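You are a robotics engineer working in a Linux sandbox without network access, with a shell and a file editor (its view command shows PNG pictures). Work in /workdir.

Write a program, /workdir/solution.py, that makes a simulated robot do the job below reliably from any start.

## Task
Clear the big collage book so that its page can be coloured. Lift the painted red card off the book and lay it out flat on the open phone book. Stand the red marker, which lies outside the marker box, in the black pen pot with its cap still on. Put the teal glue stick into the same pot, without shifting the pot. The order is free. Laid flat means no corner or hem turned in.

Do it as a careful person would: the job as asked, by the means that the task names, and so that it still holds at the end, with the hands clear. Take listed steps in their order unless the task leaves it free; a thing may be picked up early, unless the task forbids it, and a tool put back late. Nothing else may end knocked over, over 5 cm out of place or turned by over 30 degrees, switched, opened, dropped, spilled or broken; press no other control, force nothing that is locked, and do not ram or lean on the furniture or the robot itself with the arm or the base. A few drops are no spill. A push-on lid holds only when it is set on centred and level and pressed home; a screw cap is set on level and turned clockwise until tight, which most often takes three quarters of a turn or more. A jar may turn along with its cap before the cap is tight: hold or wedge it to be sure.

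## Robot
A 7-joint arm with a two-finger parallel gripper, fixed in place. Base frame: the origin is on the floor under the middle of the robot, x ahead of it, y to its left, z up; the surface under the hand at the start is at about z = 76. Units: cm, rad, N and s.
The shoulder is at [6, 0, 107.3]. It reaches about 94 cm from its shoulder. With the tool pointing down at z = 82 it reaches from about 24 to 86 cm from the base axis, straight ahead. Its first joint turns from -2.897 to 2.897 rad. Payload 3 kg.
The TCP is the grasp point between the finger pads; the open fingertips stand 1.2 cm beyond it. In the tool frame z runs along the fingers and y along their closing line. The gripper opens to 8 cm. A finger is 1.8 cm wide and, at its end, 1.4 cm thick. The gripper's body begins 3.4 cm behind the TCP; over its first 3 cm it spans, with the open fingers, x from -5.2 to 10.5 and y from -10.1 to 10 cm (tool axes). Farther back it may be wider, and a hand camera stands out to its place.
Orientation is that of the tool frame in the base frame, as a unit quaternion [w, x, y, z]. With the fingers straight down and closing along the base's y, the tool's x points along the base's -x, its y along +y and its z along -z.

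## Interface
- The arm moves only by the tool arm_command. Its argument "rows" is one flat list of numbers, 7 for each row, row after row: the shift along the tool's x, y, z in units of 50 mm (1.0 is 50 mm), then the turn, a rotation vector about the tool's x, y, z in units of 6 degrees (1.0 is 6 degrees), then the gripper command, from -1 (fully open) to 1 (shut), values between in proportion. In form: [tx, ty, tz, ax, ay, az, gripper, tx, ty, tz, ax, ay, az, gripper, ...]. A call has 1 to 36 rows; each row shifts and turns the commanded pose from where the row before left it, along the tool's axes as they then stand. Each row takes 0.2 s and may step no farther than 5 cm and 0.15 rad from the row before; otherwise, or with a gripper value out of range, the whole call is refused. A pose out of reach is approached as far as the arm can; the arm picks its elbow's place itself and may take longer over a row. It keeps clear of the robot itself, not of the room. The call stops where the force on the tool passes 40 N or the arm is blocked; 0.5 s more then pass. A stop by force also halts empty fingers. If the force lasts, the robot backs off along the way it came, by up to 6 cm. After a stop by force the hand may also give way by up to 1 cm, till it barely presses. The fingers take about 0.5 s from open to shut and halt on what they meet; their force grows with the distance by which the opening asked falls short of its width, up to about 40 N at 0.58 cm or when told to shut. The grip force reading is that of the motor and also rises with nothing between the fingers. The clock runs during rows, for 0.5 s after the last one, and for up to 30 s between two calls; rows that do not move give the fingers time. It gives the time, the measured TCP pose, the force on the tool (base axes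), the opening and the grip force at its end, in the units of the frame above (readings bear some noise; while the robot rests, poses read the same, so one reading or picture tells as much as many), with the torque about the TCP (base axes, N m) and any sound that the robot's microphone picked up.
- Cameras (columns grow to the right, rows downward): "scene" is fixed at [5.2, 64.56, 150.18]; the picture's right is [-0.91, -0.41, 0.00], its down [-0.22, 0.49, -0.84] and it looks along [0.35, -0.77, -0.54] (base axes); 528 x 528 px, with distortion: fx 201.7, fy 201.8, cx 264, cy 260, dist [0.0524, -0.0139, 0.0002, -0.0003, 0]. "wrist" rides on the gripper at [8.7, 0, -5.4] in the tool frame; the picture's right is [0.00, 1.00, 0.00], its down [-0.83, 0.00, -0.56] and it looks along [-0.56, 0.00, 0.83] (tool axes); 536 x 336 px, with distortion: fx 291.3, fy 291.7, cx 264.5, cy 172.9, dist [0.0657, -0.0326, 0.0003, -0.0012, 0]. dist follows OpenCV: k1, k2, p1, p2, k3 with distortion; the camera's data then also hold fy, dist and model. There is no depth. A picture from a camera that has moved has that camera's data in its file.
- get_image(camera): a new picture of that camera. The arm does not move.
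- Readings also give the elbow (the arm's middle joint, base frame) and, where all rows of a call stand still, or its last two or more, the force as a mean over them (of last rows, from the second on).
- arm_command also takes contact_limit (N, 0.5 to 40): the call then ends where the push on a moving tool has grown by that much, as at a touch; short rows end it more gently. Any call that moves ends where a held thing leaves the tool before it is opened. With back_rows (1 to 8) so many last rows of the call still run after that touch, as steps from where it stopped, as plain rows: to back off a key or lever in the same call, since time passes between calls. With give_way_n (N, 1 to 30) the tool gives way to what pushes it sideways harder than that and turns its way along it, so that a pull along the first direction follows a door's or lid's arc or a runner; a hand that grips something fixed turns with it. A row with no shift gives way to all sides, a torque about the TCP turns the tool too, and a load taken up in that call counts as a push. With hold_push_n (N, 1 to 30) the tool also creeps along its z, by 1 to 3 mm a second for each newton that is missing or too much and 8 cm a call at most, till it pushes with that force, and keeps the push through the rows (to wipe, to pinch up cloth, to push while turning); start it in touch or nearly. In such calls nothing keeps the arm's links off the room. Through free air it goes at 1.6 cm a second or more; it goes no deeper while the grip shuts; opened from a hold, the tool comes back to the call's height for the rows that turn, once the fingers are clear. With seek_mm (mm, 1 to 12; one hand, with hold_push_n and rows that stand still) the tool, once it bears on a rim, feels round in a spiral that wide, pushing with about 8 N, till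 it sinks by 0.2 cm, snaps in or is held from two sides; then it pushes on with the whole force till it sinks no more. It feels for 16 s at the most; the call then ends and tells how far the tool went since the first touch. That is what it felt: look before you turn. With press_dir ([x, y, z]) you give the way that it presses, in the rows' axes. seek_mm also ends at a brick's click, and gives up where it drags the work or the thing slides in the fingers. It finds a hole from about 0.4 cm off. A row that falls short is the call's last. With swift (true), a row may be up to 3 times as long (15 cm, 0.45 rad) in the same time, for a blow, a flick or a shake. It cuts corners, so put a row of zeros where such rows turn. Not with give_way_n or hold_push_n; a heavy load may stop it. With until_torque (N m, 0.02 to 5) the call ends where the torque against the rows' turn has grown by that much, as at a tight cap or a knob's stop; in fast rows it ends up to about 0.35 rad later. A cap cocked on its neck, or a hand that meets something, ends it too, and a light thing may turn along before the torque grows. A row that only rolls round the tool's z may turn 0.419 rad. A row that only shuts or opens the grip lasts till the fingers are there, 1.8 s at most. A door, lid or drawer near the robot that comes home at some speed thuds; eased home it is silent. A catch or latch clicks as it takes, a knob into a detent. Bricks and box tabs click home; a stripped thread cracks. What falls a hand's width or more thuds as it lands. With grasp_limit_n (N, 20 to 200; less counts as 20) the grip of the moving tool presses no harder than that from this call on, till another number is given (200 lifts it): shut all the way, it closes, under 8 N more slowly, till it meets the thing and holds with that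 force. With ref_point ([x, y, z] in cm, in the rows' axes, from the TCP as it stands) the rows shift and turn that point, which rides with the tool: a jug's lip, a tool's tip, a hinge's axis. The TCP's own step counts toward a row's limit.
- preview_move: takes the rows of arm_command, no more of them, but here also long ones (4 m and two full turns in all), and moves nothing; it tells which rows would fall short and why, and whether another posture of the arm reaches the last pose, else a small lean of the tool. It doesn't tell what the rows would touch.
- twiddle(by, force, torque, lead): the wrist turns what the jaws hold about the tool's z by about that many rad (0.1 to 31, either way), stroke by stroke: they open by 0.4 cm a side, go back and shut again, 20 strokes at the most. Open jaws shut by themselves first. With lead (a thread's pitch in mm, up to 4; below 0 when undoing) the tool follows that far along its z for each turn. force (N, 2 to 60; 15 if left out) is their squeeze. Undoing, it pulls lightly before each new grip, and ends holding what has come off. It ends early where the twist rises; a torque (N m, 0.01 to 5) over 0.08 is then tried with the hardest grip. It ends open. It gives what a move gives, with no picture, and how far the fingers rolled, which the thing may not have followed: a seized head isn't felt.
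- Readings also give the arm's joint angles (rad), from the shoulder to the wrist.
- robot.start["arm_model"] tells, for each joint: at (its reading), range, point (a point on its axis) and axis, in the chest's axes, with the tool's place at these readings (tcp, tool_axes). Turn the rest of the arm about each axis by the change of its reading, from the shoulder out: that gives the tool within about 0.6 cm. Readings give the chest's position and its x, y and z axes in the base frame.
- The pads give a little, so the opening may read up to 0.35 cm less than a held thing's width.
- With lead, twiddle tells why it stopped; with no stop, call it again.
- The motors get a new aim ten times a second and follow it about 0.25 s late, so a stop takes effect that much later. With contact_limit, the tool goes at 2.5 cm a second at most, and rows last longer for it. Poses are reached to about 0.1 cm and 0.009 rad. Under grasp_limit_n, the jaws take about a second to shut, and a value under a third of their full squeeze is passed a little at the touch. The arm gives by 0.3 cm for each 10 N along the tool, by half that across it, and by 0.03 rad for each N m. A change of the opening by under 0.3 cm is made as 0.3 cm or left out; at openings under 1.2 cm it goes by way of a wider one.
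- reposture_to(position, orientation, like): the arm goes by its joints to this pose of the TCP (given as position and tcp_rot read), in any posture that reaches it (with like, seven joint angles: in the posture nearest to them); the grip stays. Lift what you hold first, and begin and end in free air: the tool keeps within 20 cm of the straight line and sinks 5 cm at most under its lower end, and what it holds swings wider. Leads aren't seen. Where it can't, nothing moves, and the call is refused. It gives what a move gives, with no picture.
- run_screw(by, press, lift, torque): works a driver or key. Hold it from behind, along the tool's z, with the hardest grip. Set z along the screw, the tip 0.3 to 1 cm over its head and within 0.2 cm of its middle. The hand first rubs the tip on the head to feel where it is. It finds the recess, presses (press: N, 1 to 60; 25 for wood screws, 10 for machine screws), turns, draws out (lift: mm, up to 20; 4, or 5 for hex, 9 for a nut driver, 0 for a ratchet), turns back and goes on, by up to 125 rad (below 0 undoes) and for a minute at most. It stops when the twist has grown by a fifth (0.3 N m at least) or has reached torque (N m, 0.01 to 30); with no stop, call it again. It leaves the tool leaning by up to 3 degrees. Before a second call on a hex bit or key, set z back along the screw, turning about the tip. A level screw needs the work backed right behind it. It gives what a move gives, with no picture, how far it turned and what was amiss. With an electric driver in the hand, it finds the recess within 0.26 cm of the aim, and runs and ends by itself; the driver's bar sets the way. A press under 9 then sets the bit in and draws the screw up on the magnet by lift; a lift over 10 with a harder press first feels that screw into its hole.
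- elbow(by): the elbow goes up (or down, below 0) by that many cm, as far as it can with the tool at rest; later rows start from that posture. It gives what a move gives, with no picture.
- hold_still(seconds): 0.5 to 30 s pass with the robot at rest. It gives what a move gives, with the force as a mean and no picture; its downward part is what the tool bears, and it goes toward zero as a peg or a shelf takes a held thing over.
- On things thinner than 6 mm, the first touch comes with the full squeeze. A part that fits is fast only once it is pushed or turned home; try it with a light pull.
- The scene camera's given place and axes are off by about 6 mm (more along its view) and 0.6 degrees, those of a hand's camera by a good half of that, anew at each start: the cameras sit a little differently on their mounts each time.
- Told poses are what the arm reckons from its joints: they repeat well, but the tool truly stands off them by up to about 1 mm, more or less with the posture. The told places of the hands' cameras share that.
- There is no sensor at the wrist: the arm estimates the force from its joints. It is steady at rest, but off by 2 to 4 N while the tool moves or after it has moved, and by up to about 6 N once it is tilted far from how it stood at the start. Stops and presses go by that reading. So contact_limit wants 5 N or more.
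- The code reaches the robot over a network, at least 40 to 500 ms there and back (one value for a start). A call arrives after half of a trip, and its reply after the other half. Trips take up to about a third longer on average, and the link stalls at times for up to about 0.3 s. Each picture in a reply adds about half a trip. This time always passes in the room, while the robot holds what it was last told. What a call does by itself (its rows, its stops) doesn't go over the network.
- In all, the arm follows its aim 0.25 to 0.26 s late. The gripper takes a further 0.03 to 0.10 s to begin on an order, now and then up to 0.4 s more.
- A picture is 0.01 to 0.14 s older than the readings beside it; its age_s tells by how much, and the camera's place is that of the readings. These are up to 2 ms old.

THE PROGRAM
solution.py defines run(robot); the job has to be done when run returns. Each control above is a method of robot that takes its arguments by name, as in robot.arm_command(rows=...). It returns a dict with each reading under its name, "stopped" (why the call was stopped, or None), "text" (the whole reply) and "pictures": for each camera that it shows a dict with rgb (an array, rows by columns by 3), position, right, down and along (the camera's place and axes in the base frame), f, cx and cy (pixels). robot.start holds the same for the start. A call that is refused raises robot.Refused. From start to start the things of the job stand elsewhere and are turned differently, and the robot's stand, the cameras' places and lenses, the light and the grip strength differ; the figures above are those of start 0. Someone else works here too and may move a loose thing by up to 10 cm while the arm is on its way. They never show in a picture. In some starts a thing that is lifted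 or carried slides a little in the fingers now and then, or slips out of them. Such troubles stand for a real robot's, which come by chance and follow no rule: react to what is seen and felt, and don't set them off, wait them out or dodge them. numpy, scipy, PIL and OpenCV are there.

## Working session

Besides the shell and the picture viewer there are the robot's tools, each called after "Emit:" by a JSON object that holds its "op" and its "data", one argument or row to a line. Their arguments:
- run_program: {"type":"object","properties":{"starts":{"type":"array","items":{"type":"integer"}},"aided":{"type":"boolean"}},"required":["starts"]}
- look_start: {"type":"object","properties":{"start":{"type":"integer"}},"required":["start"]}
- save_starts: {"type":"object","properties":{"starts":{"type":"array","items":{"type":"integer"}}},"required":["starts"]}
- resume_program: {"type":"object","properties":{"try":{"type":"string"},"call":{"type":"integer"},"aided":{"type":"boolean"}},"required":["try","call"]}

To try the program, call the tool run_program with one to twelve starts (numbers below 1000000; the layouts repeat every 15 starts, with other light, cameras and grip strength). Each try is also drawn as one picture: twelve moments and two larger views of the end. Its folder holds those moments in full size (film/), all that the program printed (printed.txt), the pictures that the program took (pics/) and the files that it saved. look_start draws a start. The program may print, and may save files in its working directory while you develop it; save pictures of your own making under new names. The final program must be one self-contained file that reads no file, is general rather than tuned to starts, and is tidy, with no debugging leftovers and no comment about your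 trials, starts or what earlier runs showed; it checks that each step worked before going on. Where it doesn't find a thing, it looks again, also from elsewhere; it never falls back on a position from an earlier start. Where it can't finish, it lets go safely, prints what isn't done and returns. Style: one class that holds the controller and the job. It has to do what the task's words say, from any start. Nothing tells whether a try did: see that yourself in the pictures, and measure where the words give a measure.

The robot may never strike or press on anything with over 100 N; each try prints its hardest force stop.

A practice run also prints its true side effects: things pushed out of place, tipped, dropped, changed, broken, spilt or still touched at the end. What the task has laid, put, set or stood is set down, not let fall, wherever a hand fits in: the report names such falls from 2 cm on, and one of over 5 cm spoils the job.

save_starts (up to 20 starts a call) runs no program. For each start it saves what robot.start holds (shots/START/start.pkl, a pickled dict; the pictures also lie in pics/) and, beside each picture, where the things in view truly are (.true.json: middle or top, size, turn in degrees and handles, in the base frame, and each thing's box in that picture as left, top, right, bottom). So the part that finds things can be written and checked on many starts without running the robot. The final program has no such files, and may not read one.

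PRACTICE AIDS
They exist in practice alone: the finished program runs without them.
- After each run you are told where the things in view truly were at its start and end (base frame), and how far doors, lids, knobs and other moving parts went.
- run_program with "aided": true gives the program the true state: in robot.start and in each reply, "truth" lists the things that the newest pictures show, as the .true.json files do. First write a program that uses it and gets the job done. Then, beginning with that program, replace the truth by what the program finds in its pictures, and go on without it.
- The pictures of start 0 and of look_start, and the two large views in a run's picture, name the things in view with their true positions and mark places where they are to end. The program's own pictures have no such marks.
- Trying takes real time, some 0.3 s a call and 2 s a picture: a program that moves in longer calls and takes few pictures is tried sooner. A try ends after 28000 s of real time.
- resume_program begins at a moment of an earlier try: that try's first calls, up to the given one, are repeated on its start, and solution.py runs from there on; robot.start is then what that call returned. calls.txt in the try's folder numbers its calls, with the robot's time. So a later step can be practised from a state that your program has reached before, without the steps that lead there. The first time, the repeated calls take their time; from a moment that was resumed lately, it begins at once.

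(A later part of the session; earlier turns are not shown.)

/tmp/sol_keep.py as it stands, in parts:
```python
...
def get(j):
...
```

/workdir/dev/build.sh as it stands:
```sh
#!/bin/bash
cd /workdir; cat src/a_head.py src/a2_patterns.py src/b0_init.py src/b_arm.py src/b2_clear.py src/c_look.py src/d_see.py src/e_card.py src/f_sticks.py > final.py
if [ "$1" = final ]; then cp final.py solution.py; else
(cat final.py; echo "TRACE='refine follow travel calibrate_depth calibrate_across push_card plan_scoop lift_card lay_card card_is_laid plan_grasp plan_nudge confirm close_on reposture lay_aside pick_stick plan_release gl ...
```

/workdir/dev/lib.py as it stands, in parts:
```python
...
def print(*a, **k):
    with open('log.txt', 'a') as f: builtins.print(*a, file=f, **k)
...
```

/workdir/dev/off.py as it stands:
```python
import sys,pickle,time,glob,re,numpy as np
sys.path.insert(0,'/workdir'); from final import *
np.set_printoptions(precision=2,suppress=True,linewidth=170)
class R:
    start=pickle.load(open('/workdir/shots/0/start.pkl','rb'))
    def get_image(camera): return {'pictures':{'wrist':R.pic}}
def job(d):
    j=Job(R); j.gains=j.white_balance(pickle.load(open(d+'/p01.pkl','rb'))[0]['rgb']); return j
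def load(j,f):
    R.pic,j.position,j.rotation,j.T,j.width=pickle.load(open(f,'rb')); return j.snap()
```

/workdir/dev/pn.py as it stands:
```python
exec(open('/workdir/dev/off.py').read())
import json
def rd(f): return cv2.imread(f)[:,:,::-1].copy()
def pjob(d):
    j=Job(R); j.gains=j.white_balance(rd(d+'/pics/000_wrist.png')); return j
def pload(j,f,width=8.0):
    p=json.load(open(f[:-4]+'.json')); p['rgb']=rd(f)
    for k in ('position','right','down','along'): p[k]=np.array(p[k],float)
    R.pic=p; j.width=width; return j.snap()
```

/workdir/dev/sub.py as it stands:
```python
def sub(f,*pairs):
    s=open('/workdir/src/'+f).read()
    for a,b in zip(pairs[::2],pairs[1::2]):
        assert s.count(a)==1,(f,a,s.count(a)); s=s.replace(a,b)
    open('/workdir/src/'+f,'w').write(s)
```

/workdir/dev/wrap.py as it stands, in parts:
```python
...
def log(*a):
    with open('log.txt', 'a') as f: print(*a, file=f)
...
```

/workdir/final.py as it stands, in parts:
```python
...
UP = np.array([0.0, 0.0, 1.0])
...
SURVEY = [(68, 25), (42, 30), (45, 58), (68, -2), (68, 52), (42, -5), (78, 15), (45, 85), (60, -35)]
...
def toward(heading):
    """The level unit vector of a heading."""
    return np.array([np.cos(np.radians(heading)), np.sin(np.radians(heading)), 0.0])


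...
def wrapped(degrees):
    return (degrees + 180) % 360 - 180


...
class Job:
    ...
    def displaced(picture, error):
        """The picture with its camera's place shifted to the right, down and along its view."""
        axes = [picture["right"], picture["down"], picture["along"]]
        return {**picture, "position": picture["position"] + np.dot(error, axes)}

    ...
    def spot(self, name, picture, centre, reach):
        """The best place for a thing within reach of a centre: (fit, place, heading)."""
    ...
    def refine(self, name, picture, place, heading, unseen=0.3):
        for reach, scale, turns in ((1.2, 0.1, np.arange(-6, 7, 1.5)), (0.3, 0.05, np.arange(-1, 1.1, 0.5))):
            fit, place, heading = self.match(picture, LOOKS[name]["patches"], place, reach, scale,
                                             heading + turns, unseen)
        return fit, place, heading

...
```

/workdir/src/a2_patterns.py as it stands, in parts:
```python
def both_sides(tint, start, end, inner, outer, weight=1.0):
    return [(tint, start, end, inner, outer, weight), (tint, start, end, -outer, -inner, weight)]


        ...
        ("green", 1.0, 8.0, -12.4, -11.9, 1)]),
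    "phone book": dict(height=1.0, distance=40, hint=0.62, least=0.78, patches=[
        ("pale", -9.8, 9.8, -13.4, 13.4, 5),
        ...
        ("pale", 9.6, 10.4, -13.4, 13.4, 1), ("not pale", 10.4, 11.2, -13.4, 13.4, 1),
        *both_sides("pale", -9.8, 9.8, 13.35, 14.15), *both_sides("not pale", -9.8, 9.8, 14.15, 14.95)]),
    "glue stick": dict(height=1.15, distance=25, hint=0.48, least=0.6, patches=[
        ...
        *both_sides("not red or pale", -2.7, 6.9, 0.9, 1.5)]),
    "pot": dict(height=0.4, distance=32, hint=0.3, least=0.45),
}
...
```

```bash
cd /workdir; cat > /tmp/ed.py <<'EOF'
exec(open('/workdir/dev/sub.py').read())
sub('a2_patterns.py','''*both_sides("not pale", -9.8, 9.8, 14.15, 14.95)]),''','''*both_sides("not pale", -9.8, 9.8, 14.15, 14.95),
        *both_sides("green", -9.8, 9.8, 15.2, 16.4)]),''','hint=0.3, least=0.45','hint=0.3, least=0.38')
EOF
python3 /tmp/ed.py; dev/build.sh final
cat > dev/neg2.py <<'EOF'
exec(open('/workdir/dev/pn.py').read())
cv2.setNumThreads(1)
OFF={0:(5,-15),2:(0,-5),3:(0,-5),4:(0,10),12:(5,-5),14:(0,5)}
def one(l):
    d='runs/'+l.split()[0]; e=np.array(re.search(r'shift \[(.*?)\]',l)[1].split(),float); L=int(d.split('start')[1])%15
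    j=pjob(d); off=np.array([*OFF.get(L,(0,0)),0]); pb=np.array([65.1,15.5,77.])+off
    Fs=sorted(glob.glob(d+'/pics/*wrist.png')); s=d[5:]+' L%2d'%L; neg=0
    for f,(r,b) in zip(Fs[1:4],SURVEY):
        fit,pl,_=j.spot('phone book',pload(j,f),toward(b)*r+UP*77,45); s+=' %.2f%s'%(fit,'T' if np.linalg.norm(pl-pb)<3 else 'f')
    done=False
    for f in Fs[4:24]:
        m=json.load(open(f[:-4]+'.json')); A=np.array([m['right'],m['down'],m['along']]); ray=A.T@[0,-.18,1]
        if m['position'][2]<98 or ray[2]>-.75: continue
        g=m['position']+ray*(77-m['position'][2])/ray[2]; dist=np.linalg.norm(g-m['position'])
        if dist<36: continue
        p=pload(j,f); fit,pl,h=j.spot('phone book',p,g,14)
        if np.linalg.norm(pl-pb)>6: neg=max(neg,fit)
        elif np.linalg.norm(g-pb)<3 and dist<42 and not done:
            done=True; E=np.linspace(-2.4,2.4,25); F=np.array([j.refine('phone book',j.displaced(p,[0,0,x]),pl,h)[0] for x in E])
            s+=' | close %.2f best %.2f depth diff %.2f, at +-1.8: %s'%(fit,F.max(),E[F.argmax()]-e[2],F[np.clip(F.argmax()+np.array([-9,9]),0,24)])
    return s+' | false %.2f'%neg
from multiprocessing import Pool
with Pool(2) as P: print('\n'.join(P.map(one,list(open('dev/cam.txt')),1)))
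EOF
time OMP_NUM_THREADS=1 OPENBLAS_NUM_THREADS=1 python3 dev/neg2.py
```

```text
035_start100 L10 0.86T 0.68T 0.49T | close 0.90 best 0.91 depth diff -0.02, at +-1.8: [0.77 0.77] | false 0.00
035_start101 L11 0.87T 0.70T 0.51T | close 0.91 best 0.92 depth diff -0.16, at +-1.8: [0.8  0.78] | false 0.65
035_start102 L12 0.91T 0.61T 0.41f | close 0.87 best 0.90 depth diff 0.02, at +-1.8: [0.78 0.75] | false 0.00
035_start103 L13 0.88T 0.69T 0.51T | close 0.91 best 0.91 depth diff 0.24, at +-1.8: [0.8  0.76] | false 0.65
035_start104 L14 0.92T 0.70T 0.55T | close 0.90 best 0.91 depth diff -0.51, at +-1.8: [0.76 0.75] | false 0.65
035_start105 L 0 0.73T 0.60T 0.44f | close 0.90 best 0.91 depth diff -0.35, at +-1.8: [0.78 0.74] | false 0.67
035_start106 L 1 0.89T 0.69T 0.51T | close 0.91 best 0.91 depth diff -0.11, at +-1.8: [0.78 0.76] | false 0.65
035_start107 L 2 0.79T 0.67T 0.46T | close 0.86 best 0.91 depth diff -0.07, at +-1.8: [0.81 0.74] | false 0.65
035_start96 L 6 0.89T 0.69T 0.50T | close 0.92 best 0.92 depth diff -0.19, at +-1.8: [0.78 0.77] | false 0.66
035_start97 L 7 0.84T 0.69T 0.51T | close 0.88 best 0.91 depth diff -0.03, at +-1.8: [0.81 0.77] | false 0.65
035_start98 L 8 0.85T 0.68T 0.50T | close 0.88 best 0.91 depth diff 0.12, at +-1.8: [0.78 0.77] | false 0.64
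035_start99 L 9 0.86T 0.68T 0.50T | close 0.89 best 0.91 depth diff 0.08, at +-1.8: [0.79 0.75] | false 0.65
039_start108 L 3 0.83T 0.68T 0.44f | close 0.91 best 0.91 depth diff 0.05, at +-1.8: [0.77 0.75] | false 0.00
039_start109 L 4 0.93T 0.69T 0.59T | close 0.89 best 0.91 depth diff -0.11, at +-1.8: [0.78 0.75] | false 0.67
039_start110 L 5 0.88T 0.69T 0.52T | close 0.91 best 0.91 depth diff 0.12, at +-1.8: [0.78 0.75] | false 0.65
039_start111 L 6 0.86T 0.69T 0.51T | close 0.91 best 0.91 depth diff 0.06, at +-1.8: [0.77 0.76] | false 0.66
039_start112 L 7 0.87T 0.69T 0.51T | close 0.89 best 0.91 depth diff -0.16, at +-1.8: [0.77 0.77] | false 0.67
039_start113 L 8 0.87T 0.68T 0.49T | close 0.91 best 0.91 depth diff 0.09, at +-1.8: [0.79 0.77] | false 0.65
039_start114 L 9 0.88T 0.69T 0.50T | close 0.91 best 0.91 depth diff 0.03, at +-1.8: [0.78 0.77] | false 0.66
039_start115 L10 0.89T 0.69T 0.50T | close 0.92 best 0.92 depth diff -0.06, at +-1.8: [0.78 0.78] | false 0.65
039_start116 L11 0.90T 0.68T 0.51T | close 0.90 best 0.91 depth diff 0.23, at +-1.8: [0.77 0.75] | false 0.66
039_start117 L12 0.88T 0.60T 0.42f | close 0.85 best 0.90 depth diff -0.08, at +-1.8: [0.81 0.75] | false 0.65
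039_start118 L13 0.87T 0.68T 0.50T | close 0.89 best 0.90 depth diff -0.19, at +-1.8: [0.77 0.74] | false 0.65
039_start119 L14 0.93T 0.69T 0.56T | close 0.89 best 0.91 depth diff 0.09, at +-1.8: [0.79 0.76] | false 0.68
040_start120 L 0 0.74T 0.61T 0.46f | close 0.90 best 0.90 depth diff -0.45, at +-1.8: [0.78 0.73] | false 0.68
040_start121 L 1 0.88T 0.69T 0.50T | close 0.90 best 0.90 depth diff 0.00, at +-1.8: [0.78 0.74] | false 0.65
040_start122 L 2 0.78T 0.66T 0.44f | close 0.85 best 0.91 depth diff -0.19, at +-1.8: [0.77 0.79] | false 0.52
real	2m9.589s
user	3m52.385s
sys	0m11.188s
```

```bash
cd /workdir; python3 - <<'EOF'
exec(open('/workdir/dev/pn.py').read())
for d,ns in (('runs/040_start120',('049','059','062')),('runs/035_start105',('047','049','055')),('runs/040_start122',('086',))):
    j=pjob(d)
    for n in ns:
        p=pload(j,f'{d}/pics/{n}_wrist.png'); A=np.array([p['right'],p['down'],p['along']]); ray=A.T@[0,-.18,1]; g=p['position']+ray*(77-p['position'][2])/ray[2]
        print(d,n,g,j.spot('phone book',p,g,14))
d='runs/039_start111'; j=pjob(d)
for f in sorted(glob.glob(d+'/pics/*wrist.png'))[4:24]:
    p=pload(j,f); A=np.array([p['right'],p['down'],p['along']]); ray=A.T@[0,-.18,1]; g=p['position']+ray*(77-p['position'][2])/ray[2]
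    if p['position'][2]>98 and ray[2]<-.75 and np.linalg.norm(g-p['position'])>36: print(f[-13:],g,j.spot('phone book',p,g,14))
EOF
```

```text
runs/040_start120 049 [66.12 44.6  77.  ] (0.6635209918022156, array([70.53, 40.67, 77.  ]), 91.0)
runs/040_start120 059 [61.35 28.49 77.  ] (0.678176999092102, array([70.24, 40.84, 77.  ]), 91.0)
runs/040_start120 062 [66.48 45.04 77.  ] (0.6609699130058289, array([70.62, 40.66, 77.  ]), 91.0)
runs/035_start105 047 [67.25 44.94 77.  ] (0.6568148732185364, array([71.52, 40.85, 77.  ]), 90.0)
runs/035_start105 049 [67.62 44.48 77.  ] (0.6581716537475586, array([71.47, 40.89, 77.  ]), 90.0)
runs/035_start105 055 [67.17 44.66 77.  ] (0.657546877861023, array([71.5 , 40.93, 77.  ]), 90.0)
runs/040_start122 086 [65.53 57.9  77.  ] (0.6129925847053528, array([66.24, 59.75, 77.  ]), 89.5)
051_wrist.png [64.96 15.58 77.  ] (0.9080829620361328, array([64.97, 15.4 , 77.  ]), 270.0)
104_wrist.png [72.46 31.4  77.  ] (0.6564063429832458, array([66.33, 31.54, 77.  ]), 89.5)
```

```bash
cd /workdir; sed -i 's/hint=0.62, least=0.78/hint=0.62, least=0.75/' src/a2_patterns.py; dev/build.sh final
python3 - <<'EOF'
import glob,re,collections,numpy as np
F=collections.defaultdict(list)
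for f in glob.glob('/workdir/runs/02[2-4]*/log.txt')+glob.glob('/workdir/runs/03[2-8]*/log.txt'):
    for m in re.finditer(r'spot (.*?) \(([\d.]+) ',open(f).read()): F[m[1]].append(float(m[2]))
    for m in re.finditer(r'refine \((.*?) pic.*-> \(([\d.]+) ',open(f).read()): F['confirm '+m[1]].append(float(m[2]))
for k,v in F.items(): print(k,len(v),sorted(v)[:22],'median',np.median(v))
EOF
cat > dev/neg3.py <<'EOF'
exec(open('/workdir/dev/pn.py').read())
cv2.setNumThreads(1)
OFF={0:(5,-15),2:(0,-5),3:(0,-5),4:(0,10),12:(5,-5),14:(0,5)}
def one(l):
    d='runs/'+l.split()[0]; e=np.array(re.search(r'shift \[(.*?)\]',l)[1].split(),float); L=int(d.split('start')[1])%15
    j=pjob(d); j.camera_error=e; off=np.array([*OFF.get(L,(0,0)),0]); cb=np.array([51.3,38.7,78.15])+off
    Fs=sorted(glob.glob(d+'/pics/*wrist.png')); s=d[5:]+' L%2d'%L; neg=[]
    for f,(r,b) in zip(Fs[1:4],SURVEY):
        fit,pl,_=j.spot('collage book',pload(j,f),toward(b)*r+UP*78.15,45); s+=' %.2f%s'%(fit,'T' if np.linalg.norm(pl-cb)<3 else 'f')
    for f in Fs[1:16]:
        m=json.load(open(f[:-4]+'.json')); A=np.array([m['right'],m['down'],m['along']]); ray=A.T@[0,-.18,1]
        if m['position'][2]<98 or ray[2]>-.75: continue
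        g=m['position']+ray*(78.15-m['position'][2])/ray[2]; p=pload(j,f)
        for sh in ([14,0,0],[0,14,0],[0,-14,0]):
            fit,pl,h=j.spot('collage book',p,g+sh,8)
            if np.linalg.norm(pl-cb)>6 or abs(wrapped(h))>20: neg.append((round(fit,2),(pl-off)[:2].round().tolist(),h))
    return s+' | '+str(sorted(neg)[-2:])
from multiprocessing import Pool
with Pool(2) as P: print('\n'.join(P.map(one,list(open('dev/cam.txt'))[::2],1)))
EOF
time OMP_NUM_THREADS=1 OPENBLAS_NUM_THREADS=1 python3 dev/neg3.py
```

```text
pot 534 [0.52, 0.52, 0.54, 0.56, 0.56, 0.56, 0.57, 0.57, 0.58, 0.58, 0.59, 0.59, 0.59, 0.59, 0.59, 0.59, 0.6, 0.61, 0.61, 0.61, 0.61, 0.62] median 0.79
marker 126 [0.88, 0.88, 0.88, 0.89, 0.89, 0.89, 0.89, 0.89, 0.89, 0.89, 0.89, 0.89, 0.9, 0.9, 0.9, 0.9, 0.9, 0.9, 0.9, 0.9, 0.9, 0.91] median 0.92
collage book 79 [0.66, 0.67, 0.67, 0.68, 0.68, 0.68, 0.68, 0.68, 0.69, 0.69, 0.69, 0.69, 0.7, 0.7, 0.71, 0.83, 0.85, 0.85, 0.87, 0.87, 0.87, 0.88] median 0.89
phone book 88 [0.62, 0.65, 0.66, 0.66, 0.68, 0.79, 0.79, 0.8, 0.81, 0.82, 0.82, 0.82, 0.83, 0.83, 0.84, 0.84, 0.86, 0.86, 0.86, 0.86, 0.87, 0.88] median 0.91
card 299 [0.42, 0.56, 0.56, 0.56, 0.56, 0.56, 0.56, 0.56, 0.56, 0.56, 0.56, 0.56, 0.56, 0.56, 0.56, 0.56, 0.56, 0.56, 0.57, 0.57, 0.57, 0.6] median 0.88
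glue stick 79 [0.42, 0.42, 0.44, 0.8, 0.8, 0.81, 0.81, 0.82, 0.82, 0.82, 0.82, 0.83, 0.83, 0.83, 0.83, 0.83, 0.83, 0.83, 0.83, 0.83, 0.84, 0.84] median 0.85
confirm card 119 [0.82, 0.83, 0.84, 0.84, 0.84, 0.85, 0.85, 0.85, 0.85, 0.85, 0.85, 0.85, 0.85, 0.85, 0.85, 0.85, 0.85, 0.85, 0.85, 0.85, 0.85, 0.85] median 0.85
confirm glue stick 71 [0.83, 0.83, 0.83, 0.84, 0.84, 0.84, 0.85, 0.85, 0.85, 0.85, 0.85, 0.85, 0.85, 0.85, 0.85, 0.85, 0.85, 0.85, 0.85, 0.85, 0.85, 0.85] median 0.86
confirm marker 57 [0.85, 0.85, 0.85, 0.85, 0.85, 0.85, 0.85, 0.85, 0.85, 0.85, 0.85, 0.85, 0.85, 0.85, 0.85, 0.85, 0.85, 0.86, 0.86, 0.86, 0.86, 0.86] median 0.86
035_start100 L10 0.92T 0.92T 0.86T | [(0.75, [68.0, 27.0], 88.5), (0.79, [79.0, 14.0], 179.0)]
035_start102 L12 0.91T 0.90T 0.75T | [(0.76, [51.0, 50.0], 1.0), (0.8, [78.0, 13.0], 179.0)]
035_start104 L14 0.90T 0.84T 0.81T | [(0.74, [69.0, 27.0], 89.5), (0.8, [78.0, 13.0], 179.5)]
035_start106 L 1 0.90T 0.88T 0.82T | [(0.74, [50.0, 50.0], 2.0), (0.79, [78.0, 14.0], 179.0)]
035_start96 L 6 0.92T 0.91T 0.85T | [(0.74, [69.0, 27.0], 89.0), (0.8, [78.0, 14.0], 179.0)]
035_start98 L 8 0.91T 0.90T 0.80T | [(0.74, [51.0, 50.0], 362.0), (0.78, [78.0, 14.0], 179.0)]
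039_start108 L 3 0.91T 0.90T 0.84T | [(0.74, [80.0, 33.0], 172.5), (0.79, [78.0, 14.0], 179.5)]
039_start110 L 5 0.92T 0.91T 0.83T | [(0.75, [51.0, 50.0], 2.0), (0.8, [79.0, 14.0], 179.5)]
039_start112 L 7 0.90T 0.89T 0.85T | [(0.74, [69.0, 27.0], 88.5), (0.79, [78.0, 14.0], 179.0)]
039_start114 L 9 0.91T 0.89T 0.81T | [(0.74, [51.0, 17.0], 359.0), (0.78, [79.0, 14.0], 179.5)]
039_start116 L11 0.90T 0.88T 0.77T | [(0.74, [51.0, 46.0], 1.0), (0.8, [79.0, 14.0], 179.0)]
039_start118 L13 0.91T 0.90T 0.83T | [(0.73, [79.0, 32.0], 172.5), (0.8, [79.0, 14.0], 180.0)]
040_start120 L 0 0.89T 0.87T 0.72f | [(0.75, [79.0, 32.0], 172.5), (0.76, [51.0, 50.0], 2.0)]
040_start122 L 2 0.91T 0.89T 0.80T | [(0.74, [51.0, 50.0], 1.5), (0.74, [79.0, 32.0], 172.0)]
real	1m20.889s
user	2m35.699s
sys	0m1.725s
```

```bash
cd /workdir && dev/build.sh final && wc solution.py && awk 'length>110' solution.py | wc -l && python -c "import ast;ast.parse(open('solution.py').read())" && grep -n "print\|open(\|pickle\|imwrite" solution.py; ls runs | tail -5
```

```text
 1121  7230 60439 solution.py
0
887:    def print_at(self, picture, points, blur, depth):
900:        then = self.print_at(first, points[None], blur, 14).ravel()
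901:        now = self.print_at(picture, (points + shifts[:, None]) @ pivots.transpose(0, 2, 1), blur, 14)
908:        """The held stick's foot and direction, by where its print has gone since it was taken."""
911:        points = points[np.isfinite(self.print_at(first, points[None], 1, 2)[0, :, 0])]
926:        then, now = (self.print_at(picture, points, 1.5, 6).mean(2) for picture in (before, self.snap()))
1117:                print(f"Not done: {failure}; {trouble}.")
039_start118
039_start119
040_start120
040_start121
040_start122
```

```bash
cd /workdir && sed -n 1,420p solution.py
```

```text
"""Clears the collage book: the card onto the phone book, glue stick and marker into the pot.

Lengths are in cm and angles in degrees, unless they are joint angles. Places are in the base frame.
"""
import itertools

import cv2
import numpy as np
from scipy.spatial.transform import Rotation

DESK = 76.0
DESK_COLOUR = np.array([40.5, 41.0, 47.5])
TRAVEL = DESK + 30.0
UP = np.array([0.0, 0.0, 1.0])

# The hand, in the tool frame. A block is its span in x, y and z.
OPEN = 8.0
TIP = 1.23
CAMERA = np.array([8.7, 0.0, -5.4])
SIGHT = 24.0
HALF_TURN = np.diag([-1.0, -1.0, 1.0])
BODY_BLOCKS = [((-2.5, 2.5), (-9.4, 9.4), (-5.0, -3.55)), ((-2.5, 2.5), (-10.4, 10.4), (-12.5, -5.0)),
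               ((-5.2, -2.5), (-2.0, 2.0), (-9.0, -4.7)), ((7.3, 9.0), (-2.2, 2.2), (-9.0, -4.2)),
               ((9.0, 11.0), (-2.2, 2.2), (-9.0, -5.6)), ((2.5, 11.7), (-2.2, 2.2), (-12.0, -7.0)),
               ((-2.0, 2.0), (-10.0, 10.0), (-16.0, -12.5)), ((-4.5, 4.5), (-4.5, 4.5), (-20.0, -12.0))]
FOREARM_ROOM = 8.0

# Places to look from when a thing is sought: (distance from the base, bearing).
SURVEY = [(68, 25), (42, 30), (45, 58), (68, -2), (68, 52), (42, -5), (78, 15), (45, 85), (60, -35)]


def turn(axis, degrees):
    return Rotation.from_euler(axis, degrees, degrees=True).as_matrix()


def toward(heading):
    """The level unit vector of a heading."""
    return np.array([np.cos(np.radians(heading)), np.sin(np.radians(heading)), 0.0])


def heading_of(vector):
    return float(np.degrees(np.arctan2(vector[1], vector[0])))


def wrapped(degrees):
    return (degrees + 180) % 360 - 180


def ramp(values, zero, one):
    return np.clip((values - zero) / (one - zero), 0, 1)


def tool(heading, pitch=0.0, roll=0.0):
    """Fingers down with the camera behind them; pitch swings them toward the heading."""
    return turn("z", heading) @ np.diag([-1.0, 1.0, -1.0]) @ turn("y", -pitch) @ turn("x", roll)


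def both_sides(tint, start, end, inner, outer, weight=1.0):
    return [(tint, start, end, inner, outer, weight), (tint, start, end, -outer, -inner, weight)]


# How things look from above. A patch is (tint, from and to along the thing, from and to on its
# left, weight). The patches lie "height" over what the thing rests on, are looked at from
# "distance", and have to fit at "least" so well; a fit above "hint" is worth a closer look.
LOOKS = {
    "card": dict(height=0.05, distance=33, hint=0.57, least=0.72, patches=[
        ("red", -9.5, -0.8, -6.6, 6.6, 3), ("red", 0.8, 7.0, -6.6, -1.5, 2),
        ("not red", 1.6, 6.2, -0.4, 3.4, 2),
        ("red", -10.0, -9.4, -5.0, 7.0, 1), ("not red", -10.6, -10.0, -7.0, 7.0, 1),
        ("not red", 10.0, 10.6, -7.0, 7.0, 1),
        *both_sides("red", -10.0, 7.0, 6.5, 7.1), *both_sides("not red", -10.0, 7.0, 7.1, 7.7)]),
    "collage book": dict(height=2.15, distance=34, hint=0.7, least=0.82, patches=[
        ("green", -2.5, -0.8, -11.0, 11.0, 2), ("green", -0.8, 0.0, -11.0, 11.0, 1),
        ("not green", 0.0, 0.8, -11.0, 11.0, 2), ("not pale", 1.0, 8.0, -10.0, 5.0, 2),
        ("not dark", 1.0, 8.0, -10.0, 5.0, 1), ("not green", 1.0, 8.0, -11.7, -10.7, 1),
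        ("green", 1.0, 8.0, -12.4, -11.9, 1)]),
    "phone book": dict(height=1.0, distance=40, hint=0.62, least=0.75, patches=[
        ("pale", -9.8, 9.8, -13.4, 13.4, 5),
        ("pale", -10.4, -9.6, -13.4, 13.4, 1), ("not pale", -11.2, -10.4, -13.4, 13.4, 1),
        ("pale", 9.6, 10.4, -13.4, 13.4, 1), ("not pale", 10.4, 11.2, -13.4, 13.4, 1),
        *both_sides("pale", -9.8, 9.8, 13.35, 14.15), *both_sides("not pale", -9.8, 9.8, 14.15, 14.95),
        *both_sides("green", -9.8, 9.8, 15.2, 16.4)]),
    "glue stick": dict(height=1.15, distance=25, hint=0.48, least=0.6, patches=[
        ("red", -4.3, -3.3, -0.8, 0.8, 2), ("teal", -2.4, 1.7, -0.9, 0.9, 4),
        ("pale", 1.8, 4.2, -0.8, 0.8, 2), *both_sides("not teal", -2.4, 1.7, 0.9, 1.5, 0.5)]),
    "marker": dict(height=0.9, distance=28, hint=0.7, least=0.78, patches=[
        ("red", 6.1, 6.9, -0.6, 0.6, 2), ("red", -2.7, -2.0, -0.6, 0.6, 2),
        ("red or pale", -2.7, 6.9, -0.8, 0.8, 3), ("black", -6.6, -2.9, -0.6, 0.6, 3),
        ("not red", 7.0, 7.7, -0.6, 0.6, 1), *both_sides("not black", -6.6, -2.9, 1.1, 1.9),
        *both_sides("not red", -2.7, 6.9, 1.1, 1.9),
        *both_sides("not red or pale", -2.7, 6.9, 0.9, 1.5)]),
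    "pot": dict(height=0.4, distance=32, hint=0.3, least=0.38),
}

# What the hand has to keep clear of: (from and to along the thing, from and to on its left, top).
# The collage book is measured from the middle of its page's near edge. Its other half bears the
# marker box, whose lid reaches over the hinge.
BLOCKS = {
    "collage book": [(-0.2, 30.0, -12.0, 6.3, 2.15), (-0.6, 20.0, 6.3, 26.5, 4.4),
                     (-0.6, 30.0, 6.3, 36.0, 2.15)],
    "phone book": [(-10.4, 10.4, -14.2, 14.2, 1.0), (-10.4, -8.3, -14.2, 14.2, 1.7)],
    "glue stick": [(-4.4, 4.4, -1.0, 1.0, 2.3)],
    "marker": [(-6.9, 6.9, -0.8, 0.8, 1.9)],
}
BOOKS = ("collage book", "phone book")
PAGE = DESK + 2.15
PHONE_PAGE = DESK + 1.0
PHONE_PAGE_SIZE, SPINE_WIDTH = np.array([18.6, 27.8]), 2.0
CARD_SIZE = np.array([20.0, 14.2])
OVERHANG = 3.6
POT_RADIUS, POT_WALL, POT_HEIGHT, POT_FLOOR = 4.0, 0.4, 9.8, 0.4
HOVER = POT_HEIGHT + 2.0

# A stick's heading points to the end that is to go down. A grip is (place along the stick,
# 1 if that end goes down and -1 if the other does, how much it is shunned).
STICKS = {
    "glue stick": dict(radius=1.0, half=4.35, lean=42, grips=[(-2.3, 1, 0), (2.7, -1, 30)]),
    "marker": dict(radius=0.75, half=6.9, lean=35,
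                   grips=[(-3.8, 1, 0), (-4.6, 1, 2), (-5.4, 1, 4), (-1.2, 1, 22), (5.0, -1, 55)]),
}
# A stick is neither pushed nor laid nearer than this to the robot, as the desk's edge is on that side.
NEAREST = 33.0


class Job:
    """The arm's controller, what it sees, and the job."""

    def __init__(self, robot):
        self.robot = robot
        self.note(robot.start)
        self.aim = self.position, self.rotation
        self.opening = OPEN
        self.model = {key: np.array(value, float) for key, value in robot.start["arm_model"].items()}
        self.chest = np.array(robot.start["chest position"], float)
        self.body = np.vstack([self.skin(block, 0.6) for block in BODY_BLOCKS])
        self.camera_error = np.zeros(3)
        self.gains = self.white_balance(robot.start["pictures"]["wrist"]["rgb"])
        self.picture = None
        self.glimpses = {}
        self.places = {}
        self.doubted = np.zeros(3)
        self.failed_grasps = []
        self.held = None

    # ---------------------------------------------------------------- the arm

    def note(self, reply):
        w, x, y, z = reply["tcp_rot"]
        self.position = np.array(reply["position"], float)
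        self.rotation = Rotation.from_quat([x, y, z, w]).as_matrix()
        self.width = reply["gripper_width"]
        self.joints = np.array(reply["joint angles"], float)

    def follow(self, poses, step=4.0, swing=0.14, **options):
        """Goes through poses (place, rotation, opening) and tells whether it got to the last."""
        rows, aims = [], []
        place, rotation = self.aim
        for goal, goal_rotation, opening in poses:
            spin = Rotation.from_matrix(rotation.T @ goal_rotation).as_rotvec()
            shift = goal - place
            count = int(max(np.linalg.norm(shift) / step, np.linalg.norm(spin) / swing)) + 1
            for _ in range(count):
                rows.append([*(rotation.T @ shift / count / 5), *(np.degrees(spin) / count / 6),
                             1 - opening / 4])
                place = place + shift / count
                rotation = rotation @ Rotation.from_rotvec(spin / count).as_matrix()
                aims.append((place, rotation))
            self.opening = opening
        for first in range(0, len(rows), 36):
            batch = rows[first:first + 36]
            reply = self.robot.arm_command(rows=np.ravel(batch).tolist(), **options)
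            self.note(reply)
            self.aim = aims[first + len(batch) - 1]
            arrived = not reply["stopped"] and self.is_at(*self.aim)
            if not arrived or "hold_push_n" in options:
                self.aim = self.position, self.rotation
            if not arrived:
                return False
        return True

    def is_at(self, place, rotation):
        askew = Rotation.from_matrix(self.rotation.T @ rotation).magnitude()
        return np.linalg.norm(self.position - place) < 0.8 and askew < 0.06

    def move(self, place, rotation=None, **options):
        rotation = self.aim[1] if rotation is None else rotation
        return self.follow([(np.array(place, float), rotation, self.opening)], **options)

    def shift(self, by, **options):
        return self.move(self.aim[0] + by, **options)

    def set_jaws(self, opening, rows=3):
        """Opens or shuts the jaws evenly over so many rows."""
        start = self.width if opening > self.width else opening
        stages = np.linspace(start, opening, rows + 1)[1:]
        return self.follow([(*self.aim, stage) for stage in stages])

    def touch_down(self, lowest):
        """Sinks slowly to that height at most, and tells whether it met something."""
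        return not self.move([*self.aim[0][:2], lowest], step=0.1, contact_limit=5)

    def rise(self):
        if self.aim[0][2] < TRAVEL - 1:
            self.move([*self.aim[0][:2], TRAVEL])

    def reposture(self, place, rotation, posture):
        """Goes to a pose by the joints, and tells whether the robot found a way."""
        x, y, z, w = Rotation.from_matrix(rotation).as_quat().tolist()
        try:
            self.note(self.robot.reposture_to(position=place.tolist(), orientation=[w, x, y, z],
                                              like=posture.tolist()))
        except self.robot.Refused:
            return False
        self.aim = self.position, self.rotation
        return True

    def travel(self, place, rotation, posture):
        """Goes to a pose from above, with the arm near the given posture."""
        self.rise()
        for height in TRAVEL - np.arange(0, 10, 3):
            above = np.array([*place[:2], max(place[2], height)])
            if self.posture(above, rotation)[1] > 0.05:
                break
        if not self.reposture(above, rotation, posture):
            bearing = heading_of(self.position + place)
            easy = toward(bearing) * 55 + UP * TRAVEL, tool(bearing)
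            self.move(easy[0])
            self.reposture(*easy, self.posture(*easy)[0])
            if not self.reposture(above, rotation, posture):
                self.move(above, rotation)
        return self.is_at(above, rotation) and self.move(place, rotation)

    def forward(self, angles):
        """For each set of joint angles: the joints' places and axes, the TCP and its rotation."""
        rotation = np.tile(np.eye(3), (len(angles), 1, 1))
        origin = np.tile(self.chest, (len(angles), 1))
        places, axes = [], []
        for joint, (point, axis) in enumerate(zip(self.model["point"], self.model["axis"])):
            places.append(origin + rotation @ point)
            axes.append(rotation @ axis)
            change = angles[:, joint] - self.model["at"][joint]
            rotation = rotation @ Rotation.from_rotvec(np.outer(change, axis)).as_matrix()
            origin = places[-1] - rotation @ point
        return (np.stack(places, 1), np.stack(axes, 1), origin + rotation @ self.model["tcp"],
                rotation @ self.model["tool_axes"].T)

    def posture(self, place, rotation):
        """The joint angles for a pose that keep farthest from the limits, and how far that is."""
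        low, high = self.model["range"].T.copy()
        low[3], low[5] = 0.7, 0.0
        low[2], high[2] = -1.2, 1.2
        bearing = np.radians(heading_of(place))
        angles = np.array([[bearing, 0.3, 0.0, 2.0, forearm, 1.0, wrist]
                           for forearm in (-1.6, 0.0, 1.6) for wrist in (-2.4, -0.8, 0.8)])
        for tries_left in range(50, 0, -1):
            places, axes, tcp, reached = self.forward(angles)
            spin = Rotation.from_matrix(rotation @ reached.transpose(0, 2, 1)).as_rotvec()
            error = np.hstack([(place - tcp) / 30, spin])[..., None]
            motion = np.concatenate([np.cross(axes, tcp[:, None] - places) / 30, axes], 2)
            jacobian = motion.transpose(0, 2, 1)
            inverse = motion @ np.linalg.inv(jacobian @ motion + 1e-4 * np.eye(6))
            inward = np.exp(np.minimum(low - angles, 0) / 0.2) - np.exp(np.minimum(angles - high, 0) / 0.2)
            inward[:, 2] -= 0.2 * angles[:, 2]
            inward = inward[..., None] * (0.5 if tries_left > 6 else 0.0)
            change = (inward + inverse @ (error - jacobian @ inward))[..., 0]
            angles += change * (0.3 / np.maximum(np.abs(change).max(1, keepdims=True), 0.3))
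        spare = np.minimum(angles - low, high - angles).min(1)
        spare[np.abs(error).max((1, 2)) > 5e-3] = -1.0
        best = np.argmax(np.minimum(spare, 0.5) - 0.01 * np.abs(angles - self.joints).sum(1))
        return angles[best], spare[best]

    # ---------------------------------------------------------------- room for the hand

    @staticmethod
    def skin(block, spacing):
        """Points on the faces of a block."""
        lines = [np.linspace(low, high, int((high - low) / spacing) + 2) for low, high in block]
        points = np.stack(np.meshgrid(*lines), -1).reshape(-1, 3)
        return points[(points[..., None] == np.array(block)).any((1, 2))]

    @staticmethod
    def fingers(opening):
        """Points on the fingers, which grow thicker behind their pads."""
        x, across, z = Job.skin(((-0.95, 0.95), (0.0, 1.0), (-3.55, TIP)), 0.25).T
        y = opening / 2 + across * np.clip(1.4 - 0.65 * (z + 0.1), 1.4, 2.8)
        return np.vstack([np.stack([x, y, z], 1), np.stack([x, -y, z], 1)])

    def local(self, name, points):
        """Points in the frame of a thing: along it, to its left, and over what it rests on."""
        place, heading = self.places[name]
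        return (points - place + UP * LOOKS[name]["height"]) @ turn("z", heading)

    def ground(self, points):
        """The height of what lies under a point, or under each of many."""
        height = 0.0 * points[..., 0]
        for name in set(BOOKS) & set(self.places):
            u, v, _ = self.local(name, points).T
            for u0, u1, v0, v1, top in BLOCKS[name]:
                height = np.maximum(height, top * ((u0 < u) & (u < u1) & (v0 < v) & (v < v1)))
        return DESK + height

    def room(self, points, names):
        """The least distance between points and the named things, as far as they are known."""
        gaps = [np.inf]
        for name in set(names) & set(self.places) - {"card"}:
            u, v, height = self.local(name, points).T
            if name == "pot":
                aside = np.abs(np.hypot(u, v) - POT_RADIUS + POT_WALL / 2) - POT_WALL / 2
                gaps.append(np.hypot(np.maximum(aside, 0), np.maximum(height - POT_HEIGHT, 0)).min())
                continue
            for u0, u1, v0, v1, top in BLOCKS[name]:
                beyond = [u - np.clip(u, u0, u1), v - np.clip(v, v0, v1), np.maximum(height - top, 0)]
                gaps.append(np.linalg.norm(beyond, axis=0).min())
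        return min(gaps)

    def body_room(self, place, rotation, names):
        points = place + self.body @ rotation.T
        return min(self.room(points, names), points[:, 2].min() - DESK)

    def safe_posture(self, place, rotation, spare=0.2):
        """A posture for a pose in which the forearm and wrist are clear of things, or None."""
        posture, left = self.posture(place, rotation)
        joints = self.forward(posture[None])[0][0]
        forearm = np.linspace(joints[3], joints[4], 12)
        clear = min(self.room(forearm, self.places), forearm[:, 2].min() - DESK) > FOREARM_ROOM
        return posture if clear and left > spare else None

    # ---------------------------------------------------------------- the camera

    def look(self, target, distance, heading=None, aside=0.0):
        """A picture of a place, taken from above or, if that is far out, from nearer the robot."""
        bearing = heading_of(target)
        slant = np.clip(np.hypot(*target[:2]) + 0.6 * distance - 82, 0.0, 26.0) * 1.5
        ray = toward(bearing) * np.sin(np.radians(slant)) - UP * np.cos(np.radians(slant))
        lean = Rotation.from_rotvec(toward(bearing - 90) * np.radians(slant)).as_matrix()
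        wanted = bearing if heading is None else heading
        for way in (wanted, wanted - 180, bearing, bearing + 60, bearing - 60):
            rotation = lean @ tool(way, -SIGHT)
            place = target - ray * distance - rotation @ CAMERA + rotation[:, 1] * aside
            posture, spare = self.posture(place, rotation)
            if spare < 0.1:
                continue
            near = np.abs(posture - self.joints).max() < 1.2
            if not (near and self.aim[0][2] > DESK + 16 and self.move(place, rotation)):
                self.travel(place, rotation, posture)
            break
        return self.snap()

    @staticmethod
    def white_balance(rgb):
        """Gains that give the dark desk, which fills much of the first picture, its own colour."""
        pixels = cv2.blur(rgb, (7, 7)).reshape(-1, 3) + 1.0
        hues = pixels / pixels.mean(1, keepdims=True)
        hue = np.median(hues[pixels.mean(1) <= np.percentile(pixels.mean(1), 40)], 0)
        unlike = np.linalg.norm(hues - hue, axis=1)
        desk = np.median(pixels[unlike <= np.percentile(unlike, 25)], 0) - 1
        gains = DESK_COLOUR / np.maximum(desk, 1)
        return np.float32(np.clip(gains / gains[1], 0.8, 1.25) * np.clip(gains[1], 0.6, 1.6))

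    def snap(self):
        """A picture of the hand's camera, with how much each pixel is like each tint."""
        picture = dict(self.robot.get_image(camera="wrist")["pictures"]["wrist"])
        logs = np.log(cv2.GaussianBlur(picture["rgb"] * self.gains, (0, 0), 0.6) + 6)
        r, g, b = cv2.split(logs)
        light, warm, blue = (r + g + b) / 3, r - g, b - (r + g) / 2
        around = cv2.medianBlur(np.uint8(light * 40), 41) / np.float32(40)
        tints = {
            "red": ramp(warm + np.minimum(b - g, 0), 0.2, 0.5),
            "teal": ramp(warm, -0.25, -0.45) * ramp(b - g, -0.15, -0.05),
            "green": ramp(warm, -0.08, -0.17) * ramp(b - g, -0.05, -0.12) * ramp(b - g, -0.5, -0.4),
            "pale": (ramp(abs(warm - 0.06), 0.27, 0.15) * ramp(abs(blue + 0.1), 0.32, 0.18)
                     * ramp(light, 4.15, 4.5)),
            "dark": ramp(light, 4.5, 4.1) * ramp(warm, 0.6, 0.3),
            "black": ramp(around - light, 0.1, 0.35) * ramp(light, 4.4, 4.0) * ramp(warm, 0.4, 0.2)}
        tints["red or pale"] = np.minimum(tints["red"] + tints["pale"], 1)
        tints.update({"not " + name: 1 - tint for name, tint in list(tints.items())})
        rows, columns = np.indices(light.shape)
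        fingers = ((rows > picture["cy"] + 0.24 * picture["fy"])
                   & (abs(columns - picture["cx"]) > (self.width / 2 - 0.45) * picture["f"] / 9.3))
        picture["tints"] = {name: np.where(fingers, np.float32(np.nan), tint)
                            for name, tint in {**tints, "blue": blue}.items()}
        picture["logs"], picture["hand"] = logs, (self.position, self.rotation)
        return self.displaced(picture, self.camera_error)

    @staticmethod
    def displaced(picture, error):
        """The picture with its camera's place shifted to the right, down and along its view."""
        axes = [picture["right"], picture["down"], picture["along"]]
        return {**picture, "position": picture["position"] + np.dot(error, axes)}

    @staticmethod
    def pixels(picture, points):
        """The columns and rows at which points show in a picture."""
        axes = np.float32([picture["right"], picture["down"], picture["along"]])
        x, y, z = np.tensordot(axes, np.float32(points - picture["position"]), (1, -1))
        x, y = x / np.maximum(z, 1e-3), y / np.maximum(z, 1e-3)
        k1, k2, p1, p2, k3 = picture["dist"]
        rr = np.minimum(x * x + y * y, 2)
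        bulge = 1 + rr * (k1 + rr * (k2 + rr * k3))
        column = picture["f"] * (x * bulge + 2 * p1 * x * y + p2 * (rr + 2 * x * x)) + picture["cx"]
        row = picture["fy"] * (y * bulge + 2 * p2 * x * y + p1 * (rr + 2 * y * y)) + picture["cy"]
        return np.float32(column), np.float32(row)

    def top_view(self, picture, names, centre, heading, half, scale):
        """Tints on a level grid, NaN where unseen: rows run along the heading, columns to its left."""
        along, across = (np.arange(-count, count + 1)[:, None] * scale for count in half)
        grid = (centre + along * toward(heading))[:, None] + across * toward(heading + 90)
        columns, rows = self.pixels(picture, grid)
        return {name: cv2.remap(picture["tints"][name], columns, rows, cv2.INTER_LINEAR, borderValue=np.nan)
                for name in names}

    def match(self, picture, patches, centre, reach, scale, headings, unseen=0.3):
        """Where patches fit best within reach of a place: (fit from 0 to 1, place, heading)."""
        cells = np.round(np.array([patch[1:5] for patch in patches]) / scale).astype(int)
        steps = int(reach / scale)
        margin = np.abs(cells[:, :2]).max() + 1, np.abs(cells[:, 2:]).max() + 1
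        weights = sum(patch[5] for patch in patches)
        best = (0.0, centre, 0.0)
        for heading in headings:
            view = self.top_view(picture, {patch[0] for patch in patches}, centre, heading,
```

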